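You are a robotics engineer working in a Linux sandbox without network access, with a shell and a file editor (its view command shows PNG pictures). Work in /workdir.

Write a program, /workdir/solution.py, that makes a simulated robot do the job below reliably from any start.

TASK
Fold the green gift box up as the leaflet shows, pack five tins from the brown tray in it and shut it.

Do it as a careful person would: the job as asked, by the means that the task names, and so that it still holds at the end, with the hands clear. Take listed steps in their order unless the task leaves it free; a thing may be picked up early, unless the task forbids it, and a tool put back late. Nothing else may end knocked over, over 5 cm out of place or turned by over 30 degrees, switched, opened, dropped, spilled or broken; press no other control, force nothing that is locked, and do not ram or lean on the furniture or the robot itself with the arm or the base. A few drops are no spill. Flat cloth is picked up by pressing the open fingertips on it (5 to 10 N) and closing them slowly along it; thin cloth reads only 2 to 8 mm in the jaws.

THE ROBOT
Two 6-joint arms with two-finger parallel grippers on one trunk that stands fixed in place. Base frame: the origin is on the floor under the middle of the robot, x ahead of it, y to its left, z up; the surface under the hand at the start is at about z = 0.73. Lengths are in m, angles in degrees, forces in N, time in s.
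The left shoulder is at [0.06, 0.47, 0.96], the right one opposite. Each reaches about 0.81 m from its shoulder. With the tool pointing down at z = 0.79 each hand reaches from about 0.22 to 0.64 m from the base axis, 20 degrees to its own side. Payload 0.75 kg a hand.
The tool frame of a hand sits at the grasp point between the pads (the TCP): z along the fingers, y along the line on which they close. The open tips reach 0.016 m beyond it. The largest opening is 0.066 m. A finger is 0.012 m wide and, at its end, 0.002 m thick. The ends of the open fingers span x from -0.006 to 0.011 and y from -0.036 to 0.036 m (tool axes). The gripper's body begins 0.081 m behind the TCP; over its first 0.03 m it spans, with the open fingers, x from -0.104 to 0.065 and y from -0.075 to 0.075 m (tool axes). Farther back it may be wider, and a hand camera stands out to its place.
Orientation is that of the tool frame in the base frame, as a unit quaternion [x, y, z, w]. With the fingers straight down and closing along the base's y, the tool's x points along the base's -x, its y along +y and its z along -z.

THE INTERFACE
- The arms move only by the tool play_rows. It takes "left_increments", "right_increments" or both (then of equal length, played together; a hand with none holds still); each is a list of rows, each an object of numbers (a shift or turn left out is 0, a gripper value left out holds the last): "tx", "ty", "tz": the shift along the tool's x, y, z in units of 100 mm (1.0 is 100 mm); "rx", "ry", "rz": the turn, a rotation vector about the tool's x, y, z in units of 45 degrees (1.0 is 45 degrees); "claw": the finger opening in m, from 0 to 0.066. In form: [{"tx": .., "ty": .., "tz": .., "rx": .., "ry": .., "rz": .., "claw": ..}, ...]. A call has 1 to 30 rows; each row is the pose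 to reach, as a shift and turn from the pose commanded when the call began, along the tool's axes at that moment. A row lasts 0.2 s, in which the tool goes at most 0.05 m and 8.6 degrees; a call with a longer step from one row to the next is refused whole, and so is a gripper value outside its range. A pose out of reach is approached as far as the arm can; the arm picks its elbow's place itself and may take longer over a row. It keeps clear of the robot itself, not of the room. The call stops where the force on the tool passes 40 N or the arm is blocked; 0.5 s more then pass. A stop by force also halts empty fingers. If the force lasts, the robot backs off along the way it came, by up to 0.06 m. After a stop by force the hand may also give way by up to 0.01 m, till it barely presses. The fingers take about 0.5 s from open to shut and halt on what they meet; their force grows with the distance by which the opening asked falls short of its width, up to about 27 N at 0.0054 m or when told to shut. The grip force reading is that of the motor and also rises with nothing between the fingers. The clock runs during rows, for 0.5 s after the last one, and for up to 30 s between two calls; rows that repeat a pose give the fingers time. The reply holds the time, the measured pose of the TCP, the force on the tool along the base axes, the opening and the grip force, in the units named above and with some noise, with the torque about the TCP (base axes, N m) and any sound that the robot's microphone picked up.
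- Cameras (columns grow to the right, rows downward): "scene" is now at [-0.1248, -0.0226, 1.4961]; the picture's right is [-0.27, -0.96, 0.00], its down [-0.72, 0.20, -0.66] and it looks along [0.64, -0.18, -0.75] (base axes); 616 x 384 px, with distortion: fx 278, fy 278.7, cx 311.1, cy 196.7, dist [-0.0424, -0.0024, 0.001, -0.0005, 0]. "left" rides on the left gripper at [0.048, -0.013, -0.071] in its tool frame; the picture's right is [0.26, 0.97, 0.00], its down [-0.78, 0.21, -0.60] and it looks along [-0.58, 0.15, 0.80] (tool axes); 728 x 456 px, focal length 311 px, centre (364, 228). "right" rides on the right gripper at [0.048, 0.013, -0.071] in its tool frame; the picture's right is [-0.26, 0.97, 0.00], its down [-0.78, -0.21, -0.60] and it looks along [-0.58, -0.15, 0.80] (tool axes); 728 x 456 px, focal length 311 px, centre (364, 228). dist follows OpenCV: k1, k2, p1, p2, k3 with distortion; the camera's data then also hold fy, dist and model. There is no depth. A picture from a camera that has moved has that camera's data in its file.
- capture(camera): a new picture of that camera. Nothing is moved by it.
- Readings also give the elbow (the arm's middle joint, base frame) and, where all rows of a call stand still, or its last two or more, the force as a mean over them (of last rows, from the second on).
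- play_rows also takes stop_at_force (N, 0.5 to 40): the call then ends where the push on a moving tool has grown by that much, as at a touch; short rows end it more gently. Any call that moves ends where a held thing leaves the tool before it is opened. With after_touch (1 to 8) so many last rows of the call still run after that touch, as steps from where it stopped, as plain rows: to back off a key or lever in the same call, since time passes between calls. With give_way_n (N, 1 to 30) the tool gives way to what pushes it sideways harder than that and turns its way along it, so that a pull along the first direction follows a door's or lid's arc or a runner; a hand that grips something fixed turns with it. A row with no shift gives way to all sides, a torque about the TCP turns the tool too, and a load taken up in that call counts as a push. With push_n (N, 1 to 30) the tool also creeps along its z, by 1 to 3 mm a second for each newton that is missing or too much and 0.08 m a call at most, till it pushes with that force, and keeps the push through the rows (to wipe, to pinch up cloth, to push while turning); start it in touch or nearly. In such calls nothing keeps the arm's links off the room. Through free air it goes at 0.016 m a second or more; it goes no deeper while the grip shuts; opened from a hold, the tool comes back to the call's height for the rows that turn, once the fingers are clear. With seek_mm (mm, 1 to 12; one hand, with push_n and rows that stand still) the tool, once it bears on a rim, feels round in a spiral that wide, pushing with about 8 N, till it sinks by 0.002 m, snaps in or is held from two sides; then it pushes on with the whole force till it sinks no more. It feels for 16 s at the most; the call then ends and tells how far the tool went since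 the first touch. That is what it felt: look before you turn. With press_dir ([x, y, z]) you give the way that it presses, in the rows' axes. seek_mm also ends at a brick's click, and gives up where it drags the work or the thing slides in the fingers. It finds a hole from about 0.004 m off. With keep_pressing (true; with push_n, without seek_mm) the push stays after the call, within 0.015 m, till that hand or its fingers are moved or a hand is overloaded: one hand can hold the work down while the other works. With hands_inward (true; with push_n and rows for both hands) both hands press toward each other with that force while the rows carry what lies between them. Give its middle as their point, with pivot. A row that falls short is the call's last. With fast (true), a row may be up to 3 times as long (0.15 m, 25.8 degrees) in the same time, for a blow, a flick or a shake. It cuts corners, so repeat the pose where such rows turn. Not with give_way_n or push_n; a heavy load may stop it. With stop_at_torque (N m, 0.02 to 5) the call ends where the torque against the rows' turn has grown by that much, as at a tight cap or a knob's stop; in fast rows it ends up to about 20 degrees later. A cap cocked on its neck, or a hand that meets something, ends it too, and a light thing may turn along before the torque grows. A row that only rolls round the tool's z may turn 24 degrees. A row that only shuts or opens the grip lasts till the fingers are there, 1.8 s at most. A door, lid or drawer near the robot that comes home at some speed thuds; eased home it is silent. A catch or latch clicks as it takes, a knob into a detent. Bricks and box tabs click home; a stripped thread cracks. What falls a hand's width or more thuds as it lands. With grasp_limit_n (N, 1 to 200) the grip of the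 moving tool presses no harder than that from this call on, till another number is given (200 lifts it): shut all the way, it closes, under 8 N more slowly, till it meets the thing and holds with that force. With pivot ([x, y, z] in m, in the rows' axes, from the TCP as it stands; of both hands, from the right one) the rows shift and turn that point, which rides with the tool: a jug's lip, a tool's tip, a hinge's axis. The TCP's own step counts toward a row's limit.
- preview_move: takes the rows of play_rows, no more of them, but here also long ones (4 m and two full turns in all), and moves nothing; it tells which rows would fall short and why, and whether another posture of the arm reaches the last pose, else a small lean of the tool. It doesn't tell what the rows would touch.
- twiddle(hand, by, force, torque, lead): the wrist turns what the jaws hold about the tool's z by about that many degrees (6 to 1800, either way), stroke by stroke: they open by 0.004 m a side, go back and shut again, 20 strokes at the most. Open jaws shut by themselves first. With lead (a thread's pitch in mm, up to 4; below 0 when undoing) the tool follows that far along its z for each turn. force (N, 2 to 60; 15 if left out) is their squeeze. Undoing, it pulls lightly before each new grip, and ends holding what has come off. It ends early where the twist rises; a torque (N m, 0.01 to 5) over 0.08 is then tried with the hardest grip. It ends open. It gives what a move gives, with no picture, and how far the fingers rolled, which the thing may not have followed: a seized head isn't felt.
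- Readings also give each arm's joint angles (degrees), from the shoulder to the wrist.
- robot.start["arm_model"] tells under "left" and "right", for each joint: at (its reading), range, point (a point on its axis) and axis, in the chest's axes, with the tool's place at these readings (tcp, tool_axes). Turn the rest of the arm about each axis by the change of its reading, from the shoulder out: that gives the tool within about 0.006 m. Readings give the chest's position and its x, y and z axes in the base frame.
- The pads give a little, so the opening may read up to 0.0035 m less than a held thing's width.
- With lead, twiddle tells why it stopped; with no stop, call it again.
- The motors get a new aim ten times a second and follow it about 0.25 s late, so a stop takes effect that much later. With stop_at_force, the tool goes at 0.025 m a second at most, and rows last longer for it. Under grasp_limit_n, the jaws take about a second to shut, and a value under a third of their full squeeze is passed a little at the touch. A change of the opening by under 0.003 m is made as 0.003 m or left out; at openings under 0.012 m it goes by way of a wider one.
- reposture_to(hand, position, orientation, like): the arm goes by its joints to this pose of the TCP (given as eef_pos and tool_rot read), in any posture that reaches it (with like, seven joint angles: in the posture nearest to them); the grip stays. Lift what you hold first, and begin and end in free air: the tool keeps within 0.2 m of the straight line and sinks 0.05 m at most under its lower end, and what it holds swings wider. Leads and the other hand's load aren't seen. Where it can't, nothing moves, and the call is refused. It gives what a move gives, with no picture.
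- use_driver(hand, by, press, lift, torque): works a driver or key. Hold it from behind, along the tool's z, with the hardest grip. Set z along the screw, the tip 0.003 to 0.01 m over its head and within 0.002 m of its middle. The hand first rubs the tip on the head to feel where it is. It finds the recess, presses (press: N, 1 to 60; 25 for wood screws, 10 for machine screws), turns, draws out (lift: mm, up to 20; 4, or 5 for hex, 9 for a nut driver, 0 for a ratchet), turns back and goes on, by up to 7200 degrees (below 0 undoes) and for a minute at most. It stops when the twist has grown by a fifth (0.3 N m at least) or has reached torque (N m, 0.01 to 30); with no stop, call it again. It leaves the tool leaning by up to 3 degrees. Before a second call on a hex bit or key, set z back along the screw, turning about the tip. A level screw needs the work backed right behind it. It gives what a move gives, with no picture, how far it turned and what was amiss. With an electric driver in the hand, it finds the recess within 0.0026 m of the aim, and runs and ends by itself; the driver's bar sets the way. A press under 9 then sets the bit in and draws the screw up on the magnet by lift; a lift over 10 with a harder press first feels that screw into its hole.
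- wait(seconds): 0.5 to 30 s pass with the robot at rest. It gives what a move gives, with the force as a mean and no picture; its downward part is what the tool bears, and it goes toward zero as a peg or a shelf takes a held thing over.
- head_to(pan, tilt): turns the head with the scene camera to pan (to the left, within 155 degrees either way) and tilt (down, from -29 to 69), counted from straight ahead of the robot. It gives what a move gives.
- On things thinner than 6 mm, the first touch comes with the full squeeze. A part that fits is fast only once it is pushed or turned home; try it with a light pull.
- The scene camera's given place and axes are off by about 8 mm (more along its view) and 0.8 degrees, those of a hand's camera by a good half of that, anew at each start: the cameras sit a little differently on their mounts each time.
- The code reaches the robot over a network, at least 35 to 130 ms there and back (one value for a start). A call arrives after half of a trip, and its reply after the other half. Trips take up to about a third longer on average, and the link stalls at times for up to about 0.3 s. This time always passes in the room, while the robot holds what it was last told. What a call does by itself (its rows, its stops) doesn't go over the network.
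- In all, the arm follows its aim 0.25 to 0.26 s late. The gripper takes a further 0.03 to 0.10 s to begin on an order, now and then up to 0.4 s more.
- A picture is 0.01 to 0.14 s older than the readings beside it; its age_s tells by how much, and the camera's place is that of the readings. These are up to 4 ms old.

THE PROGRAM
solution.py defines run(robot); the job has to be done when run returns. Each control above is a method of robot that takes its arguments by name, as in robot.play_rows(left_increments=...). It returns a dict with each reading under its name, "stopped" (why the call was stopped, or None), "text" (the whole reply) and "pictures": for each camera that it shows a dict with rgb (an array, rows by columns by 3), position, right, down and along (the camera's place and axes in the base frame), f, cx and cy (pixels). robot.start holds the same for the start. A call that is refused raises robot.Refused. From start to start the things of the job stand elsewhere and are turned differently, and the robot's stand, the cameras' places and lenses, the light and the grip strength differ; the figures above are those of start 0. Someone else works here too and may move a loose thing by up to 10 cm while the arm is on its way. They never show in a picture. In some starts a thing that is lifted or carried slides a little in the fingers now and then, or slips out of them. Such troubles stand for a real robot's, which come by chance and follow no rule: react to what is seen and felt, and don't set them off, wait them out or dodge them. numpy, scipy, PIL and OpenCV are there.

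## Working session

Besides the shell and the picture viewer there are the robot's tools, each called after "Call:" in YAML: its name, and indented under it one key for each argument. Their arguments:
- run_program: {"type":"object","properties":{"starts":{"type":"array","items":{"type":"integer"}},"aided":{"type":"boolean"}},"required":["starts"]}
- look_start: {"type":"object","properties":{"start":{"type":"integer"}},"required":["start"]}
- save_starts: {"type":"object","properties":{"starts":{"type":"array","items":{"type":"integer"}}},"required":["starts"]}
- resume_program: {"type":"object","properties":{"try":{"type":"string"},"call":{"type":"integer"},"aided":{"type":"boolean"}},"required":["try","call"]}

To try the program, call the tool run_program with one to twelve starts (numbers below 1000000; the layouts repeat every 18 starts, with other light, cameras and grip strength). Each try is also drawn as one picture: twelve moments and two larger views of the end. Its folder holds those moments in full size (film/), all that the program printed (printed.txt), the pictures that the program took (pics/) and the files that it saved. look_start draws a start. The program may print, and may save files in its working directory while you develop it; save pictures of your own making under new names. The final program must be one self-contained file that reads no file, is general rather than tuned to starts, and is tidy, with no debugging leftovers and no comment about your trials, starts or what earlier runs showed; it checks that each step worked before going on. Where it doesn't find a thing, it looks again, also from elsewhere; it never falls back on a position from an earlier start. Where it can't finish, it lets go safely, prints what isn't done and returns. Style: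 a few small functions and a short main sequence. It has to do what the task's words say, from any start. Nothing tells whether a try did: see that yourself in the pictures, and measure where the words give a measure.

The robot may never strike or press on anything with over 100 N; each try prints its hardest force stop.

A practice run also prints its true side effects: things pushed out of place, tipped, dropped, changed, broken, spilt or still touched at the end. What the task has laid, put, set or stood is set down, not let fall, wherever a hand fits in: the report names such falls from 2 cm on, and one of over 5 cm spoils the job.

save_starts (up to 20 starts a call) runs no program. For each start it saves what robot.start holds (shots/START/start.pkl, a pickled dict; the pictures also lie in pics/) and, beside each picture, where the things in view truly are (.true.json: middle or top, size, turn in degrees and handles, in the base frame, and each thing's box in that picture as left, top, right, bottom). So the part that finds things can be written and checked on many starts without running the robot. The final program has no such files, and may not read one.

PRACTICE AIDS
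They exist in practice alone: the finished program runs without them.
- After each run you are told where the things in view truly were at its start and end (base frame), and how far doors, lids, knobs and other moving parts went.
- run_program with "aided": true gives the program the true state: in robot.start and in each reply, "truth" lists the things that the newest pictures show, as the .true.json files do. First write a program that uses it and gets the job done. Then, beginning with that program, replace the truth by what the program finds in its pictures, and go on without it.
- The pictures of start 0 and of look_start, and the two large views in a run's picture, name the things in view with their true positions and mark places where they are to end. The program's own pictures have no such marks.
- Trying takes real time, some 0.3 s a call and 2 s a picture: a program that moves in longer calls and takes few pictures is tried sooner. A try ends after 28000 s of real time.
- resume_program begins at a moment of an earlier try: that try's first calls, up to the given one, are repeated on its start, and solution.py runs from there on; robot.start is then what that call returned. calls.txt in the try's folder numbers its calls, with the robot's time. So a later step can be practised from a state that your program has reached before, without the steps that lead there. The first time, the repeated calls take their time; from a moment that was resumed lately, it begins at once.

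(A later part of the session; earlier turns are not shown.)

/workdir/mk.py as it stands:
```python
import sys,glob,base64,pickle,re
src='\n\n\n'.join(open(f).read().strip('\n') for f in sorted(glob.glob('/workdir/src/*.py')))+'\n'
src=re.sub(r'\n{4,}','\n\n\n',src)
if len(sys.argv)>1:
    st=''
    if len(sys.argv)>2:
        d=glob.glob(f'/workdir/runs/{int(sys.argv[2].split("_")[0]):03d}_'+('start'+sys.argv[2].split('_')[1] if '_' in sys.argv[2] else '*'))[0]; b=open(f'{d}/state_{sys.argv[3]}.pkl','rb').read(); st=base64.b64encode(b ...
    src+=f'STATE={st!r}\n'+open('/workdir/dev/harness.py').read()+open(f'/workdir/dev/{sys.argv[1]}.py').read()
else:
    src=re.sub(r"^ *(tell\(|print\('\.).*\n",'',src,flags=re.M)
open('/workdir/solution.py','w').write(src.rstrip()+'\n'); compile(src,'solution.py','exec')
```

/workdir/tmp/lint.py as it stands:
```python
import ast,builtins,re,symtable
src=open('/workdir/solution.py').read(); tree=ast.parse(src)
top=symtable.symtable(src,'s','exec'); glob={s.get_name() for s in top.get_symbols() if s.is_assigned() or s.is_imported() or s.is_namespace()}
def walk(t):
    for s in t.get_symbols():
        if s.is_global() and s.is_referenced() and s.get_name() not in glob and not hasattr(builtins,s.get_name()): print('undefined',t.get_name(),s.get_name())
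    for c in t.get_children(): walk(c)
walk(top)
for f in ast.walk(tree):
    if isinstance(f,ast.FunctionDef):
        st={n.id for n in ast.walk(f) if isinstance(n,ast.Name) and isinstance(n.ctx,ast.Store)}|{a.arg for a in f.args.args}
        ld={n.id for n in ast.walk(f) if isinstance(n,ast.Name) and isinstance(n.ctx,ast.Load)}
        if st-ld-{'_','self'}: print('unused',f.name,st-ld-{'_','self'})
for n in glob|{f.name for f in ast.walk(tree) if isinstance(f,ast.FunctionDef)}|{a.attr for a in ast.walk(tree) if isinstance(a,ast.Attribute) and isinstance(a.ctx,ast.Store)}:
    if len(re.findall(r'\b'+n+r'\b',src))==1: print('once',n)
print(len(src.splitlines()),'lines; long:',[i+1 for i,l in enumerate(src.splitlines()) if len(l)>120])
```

Call:
run_program:
  starts: [189,203,205,210,214,217]
  aided: true

```text
start 189: the program ran to its end; ended at 854 s after 523 calls; force stops 2, the hardest at 40 N; side effects: none; picture: runs/077_start189/film.png
truly, at the start (base frame, m): green gift box middle [0.327, 0.263, 0.731], turned 4.0 degrees; tin middle [0.373, -0.025, 0.749], turned 28.0 degrees; green gift box inside top [0.327, 0.265, 0.733], turned 4.0 degrees; tin middle [0.345, -0.091, 0.749], turned -22.0 degrees; tin middle [0.417, -0.082, 0.749], turned 3.0 degrees; tin middle [0.389, -0.148, 0.749], turned -47.0 degrees; tin middle [0.318, -0.158, 0.749], turned -72.0 degrees; green gift box front wall middle [0.335, 0.147, 0.731], turned to -0.0 degrees (shut 90.0, open 0.0); green gift box wall top middle [0.337, 0.118, 0.731], turned to -0.0 degrees (shut 90.0, open 0.0); green gift box right front ear middle [0.446, 0.153, 0.731], turned to -0.0 degrees (shut 90.0, open 0.0); green gift box inner wall middle [0.339, 0.09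, 0.731], turned to 0.0 degrees (shut 90.0, open 0.0); brown tray middle [0.374, -0.103, 0.737], turned -22.0 degrees; green gift box right side middle [0.439, 0.271, 0.731], turned to 0.0 degrees (shut 90.0, open 0.0); green gift box left front ear middle [0.224, 0.138, 0.731], turned to -0.0 degrees (shut 90.0, open 0.0); green gift box left side middle [0.216, 0.256, 0.731], turned to 0.0 degrees (shut 90.0, open 0.0); gift box leaflet middle [0.643, 0.288, 0.863], turned -109.0 degrees
truly, at the end (base frame, m): green gift box middle [0.319, 0.173, 0.732], turned 16.0 degrees; tin middle [0.373, -0.025, 0.749], turned 28.0 degrees; green gift box inside top [0.318, 0.175, 0.733], turned 16.0 degrees; tin middle [0.345, -0.091, 0.749], turned -22.0 degrees; tin middle [0.417, -0.082, 0.749], turned 3.0 degrees; tin middle [0.389, -0.148, 0.749], turned -47.0 degrees; tin middle [0.318, -0.158, 0.749], turned -72.0 degrees; green gift box lid flap middle [0.226, 0.495, 0.732], turned to 0.0 degrees (shut 90.0, open 0.0); green gift box right lid wing middle [0.352, 0.424, 0.732], turned to 0.4 degrees (shut 90.0, open 0.0); green gift box lid middle [0.256, 0.392, 0.731], turned to 0.0 degrees (shut 90.0, open 0.0); green gift box right back ear middle [0.35, 0.277, 0.757], turned to 83.1 degrees (shut 90.0, open 0.0); green gift box back wall middle [0.287, 0.285, 0.732], turned to -0.0 degrees (shut 90.0, open 0.0); yellow t-shirt middle [0.533, 0.785, 0.741], its own corners (two of the hem, then the upper outer ends) [[0.643, 0.813, 0.743], [0.642, 0.737, 0.738], [0.563, 0.719, 0.739], [0.562, 0.848, 0.741]], the middle of its top edge [0.645, 0.79, 0.739], 28% lying open; green gift box left back ear middle [0.237, 0.245, 0.757], turned to 82.5 degrees (shut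 90.0, open 0.0)
truly, parts that move: green gift box front wall turns from 90 (shut) to 0 (open) degrees: -0 at the start, -0.7 to 91 on the way, 89.4 at the end; green gift box wall top turns from 90 (shut) to 0 (open) degrees: -0 at the start, -1.3 to 90 on the way, 88.5 at the end; green gift box right front ear turns from 90 (shut) to 0 (open) degrees: -0 at the start, -1.9 to 140 on the way, 89.6 at the end; green gift box inner wall turns from 90 (shut) to 0 (open) degrees: 0 at the start, 0 to 126 on the way, 90.6 at the end; green gift box right side turns from 90 (shut) to 0 (open) degrees: 0 at the start, 0 to 135.5 on the way, 89.2 at the end; green gift box left front ear turns from 90 (shut) to 0 (open) degrees: -0 at the start, -0.1 to 139.5 on the way, 89.6 at the end; green gift box left side turns from 90 (shut) to 0 (open) degrees: 0 at the start, 0 to 134 on the way, 89.2 at the end; green gift box lid flap turns from 90 (shut) to 0 (open) degrees: 0 at the start, 0 to 0 on the way, 0 at the end
                                                                                                                                                                                                                                                                                                                                                                                                                                                                                                                                                                                                                                                                                                                                                                                                                                                                                                                                                                                                                                                                                                                                                                                                                                                                                                                                                                                                                       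                                                                                                                                                                                                                                                                                                                                                                                                                                                                                                                                                                                                                                                                                                                                                                                                                                                                                                                                                                                                                                                                                                                                                                           .

start 203: the program ran to its end; ended at 914 s after 584 calls; force stops 0; side effects: none; picture: runs/077_start203/film.png
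truly, at the start (base frame, m): green gift box middle [0.356, 0.345, 0.731], turned 27.0 degrees; tin middle [0.418, 0.015, 0.749], turned 20.0 degrees; green gift box inside top [0.355, 0.346, 0.733], turned 27.0 degrees; tin middle [0.382, -0.047, 0.749], turned -30.0 degrees; tin middle [0.418, -0.109, 0.749], turned -55.0 degrees; tin middle [0.346, -0.11, 0.749], turned -80.0 degrees; tin middle [0.454, -0.047, 0.749], turned -5.0 degrees; green gift box front wall middle [0.408, 0.24, 0.731], turned to -0.0 degrees (shut 90.0, open 0.0); green gift box left front ear middle [0.309, 0.19, 0.731], turned to -0.0 degrees (shut 90.0, open 0.0); green gift box wall top middle [0.421, 0.215, 0.731], turned to -0.0 degrees (shut 90.0, open 0.0); green gift box inner wall middle [0.433, 0.19, 0.731], turned to 0.0 degrees (shut 90.0, open 0.0); brown tray middle [0.409, -0.063, 0.737], turned -30.0 degrees; green gift box left side middle [0.256, 0.295, 0.731], turned to 0.0 degrees (shut 90.0, open 0.0); green gift box right front ear middle [0.508, 0.289, 0.731], turned to -0.0 degrees (shut 90.0, open 0.0); green gift box right side middle [0.456, 0.395, 0.731], turned to 0.0 degrees (shut 90.0, open 0.0); green gift box back wall middle [0.304, 0.449, 0.731], turned to -0.0 degrees (shut 90.0, open 0.0)
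truly, at the end (base frame, m): green gift box middle [0.336, 0.183, 0.732], turned 33.0 degrees; tin middle [0.418, 0.015, 0.749], turned 20.0 degrees; green gift box inside top [0.336, 0.184, 0.733], turned 33.0 degrees; tin middle [0.382, -0.047, 0.749], turned -30.0 degrees; tin middle [0.418, -0.109, 0.749], turned -55.0 degrees; tin middle [0.346, -0.11, 0.749], turned -80.0 degrees; tin middle [0.454, -0.047, 0.749], turned -5.0 degrees; green gift box right lid wing middle [0.296, 0.432, 0.732], turned to 0.2 degrees (shut 90.0, open 0.0); green gift box lid middle [0.212, 0.374, 0.731], turned to 0.0 degrees (shut 90.0, open 0.0); green gift box right back ear middle [0.336, 0.292, 0.757], turned to 82.9 degrees (shut 90.0, open 0.0); green gift box back wall middle [0.273, 0.281, 0.732], turned to -0.0 degrees (shut 90.0, open 0.0); green gift box right side middle [0.409, 0.23, 0.757], turned to 89.5 degrees (shut 90.0, open 0.0); green gift box left back ear middle [0.237, 0.228, 0.757], turned to 82.3 degrees (shut 90.0, open 0.0)
truly, parts that move: green gift box front wall turns from 90 (shut) to 0 (open) degrees: -0 at the start, -1.2 to 91.5 on the way, 89.4 at the end; green gift box left front ear turns from 90 (shut) to 0 (open) degrees: -0 at the start, -1.4 to 139.6 on the way, 89.6 at the end; green gift box wall top turns from 90 (shut) to 0 (open) degrees: -0 at the start, -1.3 to 92.6 on the way, 91.2 at the end; green gift box inner wall turns from 90 (shut) to 0 (open) degrees: 0 at the start, 0 to 138.4 on the way, 88 at the end; green gift box left side turns from 90 (shut) to 0 (open) degrees: 0 at the start, 0 to 135.4 on the way, 89.5 at the end; green gift box right front ear turns from 90 (shut) to 0 (open) degrees: -0 at the start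, -1.2 to 139.8 on the way, 89.6 at the end; green gift box right side turns from 90 (shut) to 0 (open) degrees: 0 at the start, 0 to 135.1 on the way, 89.5 at the end; green gift box back wall turns from 90 (shut) to 0 (open) degrees: -0 at the start, -1.5 to 0.1 on the way, -0 at the end
                                                                                                                                                                                                                                                                                                                                                                                                                                                                                                                                                                                                                                                                                                                                                                                                                                                                                                                                                                                                                                                                                                                                                                                                                                                                                                                                                                                                                                                                                                                                                                                                                                                                                                                                                                                                                                                                                                                                                                                                                                                                                                                                                                                             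                                                                                                                                                                                                                                                                                                                                                                                                     .

start 205: the program ran to its end; ended at 816 s after 501 calls; force stops 0; side effects: none; picture: runs/077_start205/film.png
truly, at the start (base frame, m): green gift box middle [0.421, 0.257, 0.731], turned -15.0 degrees; tin middle [0.37, -0.096, 0.749], turned 147.0 degrees; green gift box inside top [0.422, 0.259, 0.733], turned -15.0 degrees; tin middle [0.513, -0.078, 0.749], turned 47.0 degrees; tin middle [0.441, -0.087, 0.749], turned 97.0 degrees; tin middle [0.398, -0.03, 0.749], turned 122.0 degrees; tin middle [0.469, -0.021, 0.749], turned 72.0 degrees; brown tray middle [0.437, -0.056, 0.737], turned 97.0 degrees; green gift box left front ear middle [0.284, 0.172, 0.731], turned to -0.0 degrees (shut 90.0, open 0.0); green gift box inner wall middle [0.377, 0.09, 0.731], turned to 0.0 degrees (shut 90.0, open 0.0); green gift box front wall middle [0.391, 0.144, 0.731], turned to -0.0 degrees (shut 90.0, open 0.0); green gift box wall top middle [0.384, 0.117, 0.731], turned to -0.0 degrees (shut 90.0, open 0.0); green gift box left side middle [0.313, 0.286, 0.731], turned to 0.0 degrees (shut 90.0, open 0.0); green gift box right front ear middle [0.499, 0.115, 0.731], turned to -0.0 degrees (shut 90.0, open 0.0); green gift box right side middle [0.529, 0.228, 0.731], turned to 0.0 degrees (shut 90.0, open 0.0); green gift box left back ear middle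 [0.343, 0.398, 0.731], turned to 0.0 degrees (shut 90.0, open 0.0)
truly, at the end (base frame, m): green gift box middle [0.329, 0.206, 0.732], turned 27.0 degrees; tin middle [0.37, -0.096, 0.749], turned 147.0 degrees; green gift box inside top [0.328, 0.207, 0.733], turned 27.0 degrees; tin middle [0.513, -0.078, 0.749], turned 47.0 degrees; tin middle [0.441, -0.087, 0.749], turned 97.0 degrees; tin middle [0.398, -0.03, 0.749], turned 122.0 degrees; tin middle [0.469, -0.021, 0.749], turned 72.0 degrees; green gift box right lid wing middle [0.314, 0.458, 0.732], turned to 0.1 degrees (shut 90.0, open 0.0); green gift box lid flap middle [0.177, 0.505, 0.732], turned to 0.1 degrees (shut 90.0, open 0.0); green gift box lid middle [0.226, 0.409, 0.731], turned to 0.0 degrees (shut 90.0, open 0.0); green gift box right back ear middle [0.34, 0.314, 0.757], turned to 83.1 degrees (shut 90.0, open 0.0); green gift box back wall middle [0.276, 0.31, 0.732], turned to -0.1 degrees (shut 90.0, open 0.0); green gift box right side middle [0.407, 0.245, 0.757], turned to 89.3 degrees (shut 90.0, open 0.0)
truly, parts that move: green gift box left front ear turns from 90 (shut) to 0 (open) degrees: -0 at the start, -0.9 to 139.4 on the way, 89.6 at the end; green gift box inner wall turns from 90 (shut) to 0 (open) degrees: 0 at the start, 0 to 124.4 on the way, 89.8 at the end; green gift box front wall turns from 90 (shut) to 0 (open) degrees: -0 at the start, -0.7 to 91.3 on the way, 89.4 at the end; green gift box wall top turns from 90 (shut) to 0 (open) degrees: -0 at the start, -1.7 to 90.8 on the way, 89.4 at the end; green gift box left side turns from 90 (shut) to 0 (open) degrees: 0 at the start, 0 to 134.9 on the way, 89.3 at the end; green gift box right front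 ear turns from 90 (shut) to 0 (open) degrees: -0 at the start, -1.2 to 139.3 on the way, 89.6 at the end; green gift box right side turns from 90 (shut) to 0 (open) degrees: 0 at the start, 0 to 135.1 on the way, 89.3 at the end; green gift box left back ear turns from 90 (shut) to 0 (open) degrees: 0 at the start, -0.9 to 139 on the way, 82.2 at the end
                                                                                                                                                                                                                                                                                                                                                                                                                                                                                                                                                                                                                                                                                                                                                                                                                                                                                                                                                                                                                                                                                                                                                                                                                                                                                                                                                                                                                                                                                                                                                                                                                                                                                                                                                                                                                                                                                                                                                                                                                                                                                                                          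                                                                                                                                                                                                                                                                                                                                                                                                                                                                        .

start 210: the program ran to its end; ended at 853 s after 551 calls; force stops 1, the hardest at 40 N; side effects: none; picture: runs/077_start210/film.png
truly, at the start (base frame, m): green gift box middle [0.374, 0.223, 0.731], turned -5.0 degrees; tin middle [0.414, -0.204, 0.749], turned 0.0 degrees; green gift box inside top [0.374, 0.224, 0.733], turned -5.0 degrees; tin middle [0.304, -0.11, 0.749], turned 100.0 degrees; tin middle [0.372, -0.086, 0.749], turned 75.0 degrees; tin middle [0.359, -0.157, 0.749], turned 50.0 degrees; tin middle [0.426, -0.133, 0.749], turned 25.0 degrees; green gift box front wall middle [0.363, 0.106, 0.731], turned to -0.0 degrees (shut 90.0, open 0.0); green gift box wall top middle [0.361, 0.078, 0.731], turned to -0.0 degrees (shut 90.0, open 0.0); green gift box inner wall middle [0.358, 0.05, 0.731], turned to 0.0 degrees (shut 90.0, open 0.0); green gift box left front ear middle [0.252, 0.116, 0.731], turned to -0.0 degrees (shut 90.0, open 0.0); brown tray middle [0.379, -0.133, 0.737], turned 50.0 degrees; green gift box left side middle [0.262, 0.233, 0.731], turned to 0.0 degrees (shut 90.0, open 0.0); green gift box right front ear middle [0.474, 0.096, 0.731], turned to -0.0 degrees (shut 90.0, open 0.0); green gift box right side middle [0.485, 0.213, 0.731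], turned to 0.0 degrees (shut 90.0, open 0.0); green gift box back wall middle [0.384, 0.339, 0.731], turned to -0.0 degrees (shut 90.0, open 0.0)
truly, at the end (base frame, m): green gift box middle [0.349, 0.183, 0.732], turned 33.0 degrees; tin middle [0.414, -0.204, 0.749], turned 0.0 degrees; green gift box inside top [0.348, 0.185, 0.733], turned 33.0 degrees; tin middle [0.304, -0.11, 0.749], turned 100.0 degrees; tin middle [0.372, -0.086, 0.749], turned 75.0 degrees; tin middle [0.359, -0.157, 0.749], turned 50.0 degrees; tin middle [0.426, -0.133, 0.749], turned 25.0 degrees; green gift box right lid wing middle [0.309, 0.433, 0.732], turned to 0.1 degrees (shut 90.0, open 0.0); green gift box lid flap middle [0.167, 0.465, 0.732], turned to 0.0 degrees (shut 90.0, open 0.0); green gift box lid middle [0.225, 0.375, 0.731], turned to 0.1 degrees (shut 90.0, open 0.0); green gift box right back ear middle [0.349, 0.292, 0.757], turned to 83.2 degrees (shut 90.0, open 0.0); green gift box back wall middle [0.286, 0.281, 0.732], turned to -0.1 degrees (shut 90.0, open 0.0); green gift box right side middle [0.422, 0.23, 0.757], turned to 89.0 degrees (shut 90.0, open 0.0); green gift box left back ear middle [0.25, 0.228, 0.757], turned to 82.9 degrees (shut 90.0, open 0.0); yellow t-shirt middle [0.583, 0.785, 0.741], its own corners (two of the hem, then the upper outer ends) [[0.693, 0.813, 0.743], [0.692, 0.737, 0.738], [0.613, 0.719, 0.739], [0.613, 0.848, 0.741]], the middle of its top edge [0.695, 0.79, 0.739], 28% lying open
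truly, parts that move: green gift box front wall turns from 90 (shut) to 0 (open) degrees: -0 at the start, -0.8 to 90.9 on the way, 89.4 at the end; green gift box wall top turns from 90 (shut) to 0 (open) degrees: -0 at the start, -1.7 to 86.5 on the way, 86.1 at the end; green gift box inner wall turns from 90 (shut) to 0 (open) degrees: 0 at the start, 0 to 123.1 on the way, 93.1 at the end; green gift box left front ear turns from 90 (shut) to 0 (open) degrees: -0 at the start, -0.6 to 139.5 on the way, 89.6 at the end; green gift box left side turns from 90 (shut) to 0 (open) degrees: 0 at the start, 0 to 134.7 on the way, 89 at the end; green gift box right front ear turns from 90 (shut) to 0 (open) degrees: -0 at the start, -1.6 to 139.5 on the way, 89.6 at the end; green gift box right side turns from 90 (shut) to 0 (open) degrees: 0 at the start, 0 to 135.5 on the way, 89 at the end; green gift box back wall turns from 90 (shut) to 0 (open) degrees: -0 at the start, -1 to 0.2 on the way, -0.1 at the end
                                                                                                                                                                                                                                                                                                                                                                                                                                                                                                                                                                                                                                                                                                                                                                                                                                                                                                                                                                                                                                                                                                                                                                                                                                                                                                                                                                                                                          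                                                                                                                                                                                                                                                                                                                                                                                                                                                                                                                                                                                                                                                                                                                                                                                                                                                                                                                                                                                                                                                                                                                                                                        .

start 214: the program ran to its end; ended at 975 s after 586 calls; force stops 0; side effects: none; picture: runs/077_start214/film.png
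truly, at the start (base frame, m): green gift box middle [0.363, 0.128, 0.731], turned 2.0 degrees; tin middle [0.317, -0.245, 0.749], turned -84.0 degrees; green gift box inside top [0.363, 0.129, 0.733], turned 2.0 degrees; tin middle [0.397, -0.126, 0.749], turned 16.0 degrees; tin middle [0.357, -0.185, 0.749], turned -34.0 degrees; tin middle [0.388, -0.25, 0.749], turned -59.0 degrees; tin middle [0.428, -0.19, 0.749], turned -9.0 degrees; green gift box left front ear middle [0.256, 0.006, 0.731], turned to -0.0 degrees (shut 90.0, open 0.0); green gift box front wall middle [0.368, 0.011, 0.731], turned to -0.0 degrees (shut 90.0, open 0.0); green gift box wall top middle [0.369, -0.017, 0.731], turned to -0.0 degrees (shut 90.0, open 0.0); green gift box inner wall middle [0.37, -0.045, 0.731], turned to 0.0 degrees (shut 90.0, open 0.0); green gift box left side middle [0.251, 0.123, 0.731], turned to 0.0 degrees (shut 90.0, open 0.0); brown tray middle [0.383, -0.203, 0.737], turned -34.0 degrees; green gift box right front ear middle [0.479, 0.015, 0.731], turned to -0.0 degrees (shut 90.0, open 0.0); green gift box right side middle [0.474, 0.132, 0.731], turned to 0.0 degrees (shut 90.0, open 0.0); green gift box left back ear middle [0.246, 0.239, 0.731], turned to 0.0 degrees (shut 90.0, open 0.0)
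truly, at the end (base frame, m): green gift box middle [0.383, 0.108, 0.732], turned 24.0 degrees; tin middle [0.317, -0.245, 0.749], turned -84.0 degrees; green gift box inside top [0.382, 0.11, 0.733], turned 24.0 degrees; tin middle [0.397, -0.126, 0.749], turned 16.0 degrees; tin middle [0.357, -0.185, 0.749], turned -34.0 degrees; tin middle [0.388, -0.25, 0.749], turned -59.0 degrees; tin middle [0.428, -0.19, 0.749], turned -9.0 degrees; green gift box lid flap middle [0.244, 0.413, 0.732], turned to 0.0 degrees (shut 90.0, open 0.0); green gift box right lid wing middle [0.379, 0.361, 0.732], turned to 0.2 degrees (shut 90.0, open 0.0); yellow t-shirt middle [0.533, 0.685, 0.741], its own corners (two of the hem, then the upper outer ends) [[0.643, 0.713, 0.743], [0.642, 0.637, 0.738], [0.563, 0.619, 0.739], [0.563, 0.748, 0.741]], the middle of its top edge [0.645, 0.69, 0.739], 28% lying open; green gift box lid middle [0.288, 0.316, 0.731], turned to 0.0 degrees (shut 90.0, open 0.0); green gift box left lid wing middle [0.194, 0.277, 0.732], turned to 0.3 degrees (shut 90.0, open 0.0); green gift box right back ear middle [0.397, 0.222, 0.757], turned to 71.1 degrees (shut 90.0, open 0.0)
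truly, parts that move: green gift box left front ear turns from 90 (shut) to 0 (open) degrees: -0 at the start, -0.1 to 139.7 on the way, 89.6 at the end; green gift box front wall turns from 90 (shut) to 0 (open) degrees: -0 at the start, -4.1 to 92.8 on the way, 89.4 at the end; green gift box wall top turns from 90 (shut) to 0 (open) degrees: -0 at the start, -8.3 to 90.8 on the way, 89.5 at the end; green gift box inner wall turns from 90 (shut) to 0 (open) degrees: 0 at the start, 0 to 130.7 on the way, 89.7 at the end; green gift box left side turns from 90 (shut) to 0 (open) degrees: 0 at the start, 0 to 132.6 on the way, 89.3 at the end; green gift box right front ear turns from 90 (shut) to 0 (open) degrees: -0 at the start, -0.3 to 139.9 on the way, 89.6 at the end; green gift box right side turns from 90 (shut) to 0 (open) degrees: 0 at the start, 0 to 132.9 on the way, 89.3 at the end; green gift box left back ear turns from 90 (shut) to 0 (open) degrees: 0 at the start, -0.3 to 140.2 on the way, 74.8 at the end
                                                                                                                                                                                                                                                                                                                                                                                                                                                                                                                                                                                                                                                                                                                                                                                                                                                                                                                                                                                                                                                                                                                                                                                                                                                                                                                                                                                                               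                                                                                                                                                                                                                                                                                                                                                                                                                                                                                                                                                                                                                                                                                                                                                                                                                                                                                                                                                                                                                                                                                                                                                                                   .

start 217: the program ran to its end; ended at 926 s after 577 calls; force stops 0; side effects: none; picture: runs/077_start217/film.png
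truly, at the start (base frame, m): green gift box middle [0.382, 0.29, 0.731], turned -17.0 degrees; tin middle [0.446, -0.112, 0.749], turned -122.0 degrees; green gift box inside top [0.383, 0.292, 0.733], turned -17.0 degrees; tin middle [0.383, -0.146, 0.749], turned -147.0 degrees; tin middle [0.508, -0.149, 0.749], turned -72.0 degrees; tin middle [0.385, -0.074, 0.749], turned -172.0 degrees; tin middle [0.444, -0.183, 0.749], turned -97.0 degrees; brown tray middle [0.43, -0.138, 0.737], turned -122.0 degrees; green gift box front wall middle [0.348, 0.179, 0.731], turned to -0.0 degrees (shut 90.0, open 0.0); green gift box wall top middle [0.34, 0.151, 0.731], turned to -0.0 degrees (shut 90.0, open 0.0); green gift box inner wall middle [0.332, 0.125, 0.731], turned to 0.0 degrees (shut 90.0, open 0.0); green gift box right front ear middle [0.455, 0.146, 0.731], turned to -0.0 degrees (shut 90.0, open 0.0); green gift box right side middle [0.489, 0.258, 0.731], turned to 0.0 degrees (shut 90.0, open 0.0); green gift box left front ear middle [0.241, 0.21, 0.731], turned to -0.0 degrees (shut 90.0, open 0.0); green gift box left side middle [0.275, 0.323, 0.731], turned to 0.0 degrees (shut 90.0, open 0.0); green gift box back wall middle [0.416, 0.402, 0.731], turned to -0.0 degrees (shut 90.0, open 0.0)
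truly, at the end (base frame, m): green gift box middle [0.337, 0.161, 0.732], turned 24.0 degrees; tin middle [0.446, -0.112, 0.749], turned -122.0 degrees; green gift box inside top [0.336, 0.163, 0.733], turned 24.0 degrees; tin middle [0.383, -0.146, 0.749], turned -147.0 degrees; tin middle [0.508, -0.149, 0.749], turned -72.0 degrees; tin middle [0.385, -0.074, 0.749], turned -172.0 degrees; tin middle [0.444, -0.183, 0.749], turned -97.0 degrees; green gift box right lid wing middle [0.336, 0.414, 0.732], turned to 0.6 degrees (shut 90.0, open 0.0); green gift box lid flap middle [0.201, 0.468, 0.732], turned to 0.0 degrees (shut 90.0, open 0.0); green gift box lid middle [0.245, 0.37, 0.731], turned to 0.0 degrees (shut 90.0, open 0.0); green gift box right back ear middle [0.354, 0.269, 0.757], turned to 83.1 degrees (shut 90.0, open 0.0); green gift box back wall middle [0.29, 0.268, 0.732], turned to -0.0 degrees (shut 90.0, open 0.0); green gift box left back ear middle [0.246, 0.222, 0.757], turned to 82.1 degrees (shut 90.0, open 0.0)
truly, parts that move: green gift box front wall turns from 90 (shut) to 0 (open) degrees: -0 at the start, -0.9 to 93.2 on the way, 89.4 at the end; green gift box wall top turns from 90 (shut) to 0 (open) degrees: -0 at the start, -1.5 to 93.7 on the way, 92.3 at the end; green gift box inner wall turns from 90 (shut) to 0 (open) degrees: 0 at the start, 0 to 122.2 on the way, 86.9 at the end; green gift box right front ear turns from 90 (shut) to 0 (open) degrees: -0 at the start, -1.2 to 140 on the way, 89.6 at the end; green gift box right side turns from 90 (shut) to 0 (open) degrees: 0 at the start, 0 to 132.3 on the way, 89.6 at the end; green gift box left front ear turns from 90 (shut) to 0 (open) degrees: -0 at the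 start, -0 to 139.5 on the way, 89.6 at the end; green gift box left side turns from 90 (shut) to 0 (open) degrees: 0 at the start, 0 to 132.4 on the way, 89.6 at the end; green gift box back wall turns from 90 (shut) to 0 (open) degrees: -0 at the start, -1.8 to 1.1 on the way, -0 at the end
                                                                                                                                                                                                                                                                                                                                                                                                                                                                                                                                                                                                                                                                                                                                                                                                                                                                                                                                                                                                                                                                                                                                                                                                                                                                                                                                                                                                                                                                                                                                                                                                                                                                                                                                                                                                                                                                                                                                                                                                                                                                                                                                                                                          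                                                                                                                                                                                                                                                                                                                                                                                                        .
```

```bash
cd /workdir && cat sm.sh && ./sm.sh 77 | cut -c1-220 | head -150
```

```text
#!/bin/bash
# one-line-per-event summary of a run number
for d in $(ls -d /workdir/runs/$(printf %03d $1)_*); do echo "== ${d##*/} $(grep -E '^MARK' $d/printed.txt | awk '{printf "%s:%s ", $2, $4}')"; grep -E 'Setback|EXC|ATTEMPT|NOT DONE|Not done|!!|shut\?|^[0-9]+ end' $d/printed.txt | sed 's/; the commanded pose.*//; s/hand out of reach, approached as far as the arm can//; s/(the readings are.*//' | cut -c1-170 | head -${2:-7}; done; date
== 077_start189 ready:64 sides:181 ears:274 sprung1:378 sprung2:437 sprung3:521 front:522 
ATTEMPT FAILED 144 the left arm: stopped in row 2 (left hand): the force on the tool passed its limit at 40 N 
ATTEMPT FAILED 163 the left arm: stopped in row 10 (left hand): the force on the tool passed its limit at 40 N 
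Setback: sabotage
Setback: sabotage
   !! 495 heard: click, click
523 end [0.319, 0.173, 0.732] 16.0 0 LBE=82 RBE=83
== 077_start203 ready:58 sides:213 ears:306 sprung1:430 sprung2:496 sprung3:582 front:583 
Setback: sabotage
Setback: sabotage
   !! 556 heard: click, click
584 end [0.336, 0.183, 0.732] 33.0 0 LBE=82 RBE=83 RS=90
== 077_start205 ready:64 sides:168 ears:268 sprung1:361 sprung2:412 sprung3:499 front:500 
Setback: sabotage
Setback: sabotage
   !! 473 heard: click, click
501 end [0.329, 0.206, 0.732] 27.0 0 RBE=83 RS=89
== 077_start210 ready:64 sides:189 ears:275 sprung0:348 sprung1:411 sprung2:461 sprung3:549 front:550 
ATTEMPT FAILED 290 the left arm: stopped in row 10 (left hand): the held thing left the tool
Setback: the left arm: stopped in row 2 (left hand): the force on the tool passed its limit at 40 N 
Setback: sabotage
Setback: sabotage
   !! 524 heard: click, click
551 end [0.349, 0.183, 0.732] 33.0 0 LBE=83 RBE=83 RS=89
== 077_start214 ready:64 sides:167 ears:259 sprung1:376 sprung2:435 sprung3:493 sprung4:584 front:585 
Setback: sabotage
Setback: the front wall is not between the fingers
Setback: the front wall is not between the fingers
   !! 561 heard: click, click
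586 end [0.383, 0.108, 0.732] 24.0 0 RBE=71
== 077_start217 ready:61 sides:204 ears:305 sprung1:443 sprung2:494 sprung3:575 front:576 
ATTEMPT FAILED 342 the left arm: stopped in row 6 (left hand): the held thing left the tool
Setback: sabotage
Setback: sabotage
   !! 549 heard: click, click
577 end [0.337, 0.161, 0.732] 24.0 0 LBE=82 RBE=83 RLW=1
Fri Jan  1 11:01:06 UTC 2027
```

```bash
cd /workdir && python3 mk.py && python3 tmp/lint.py; wc -l solution.py; ls; ls runs 2>/dev/null | tail -20
```

```text
once run
1899 lines; long: []
1899 solution.py
br.sh
dev
mk.py
old
pics
runs
sh.sh
shots
sm.sh
solution.py
src
start0
tmp
075_start186
075_start187
075_start188
075_start189
075_start192
075_start194
076_start182
076_start188
076_start189
076_start203
076_start205
076_start207
076_start225
076_start243
077_start189
077_start203
077_start205
077_start210
077_start214
077_start217
```

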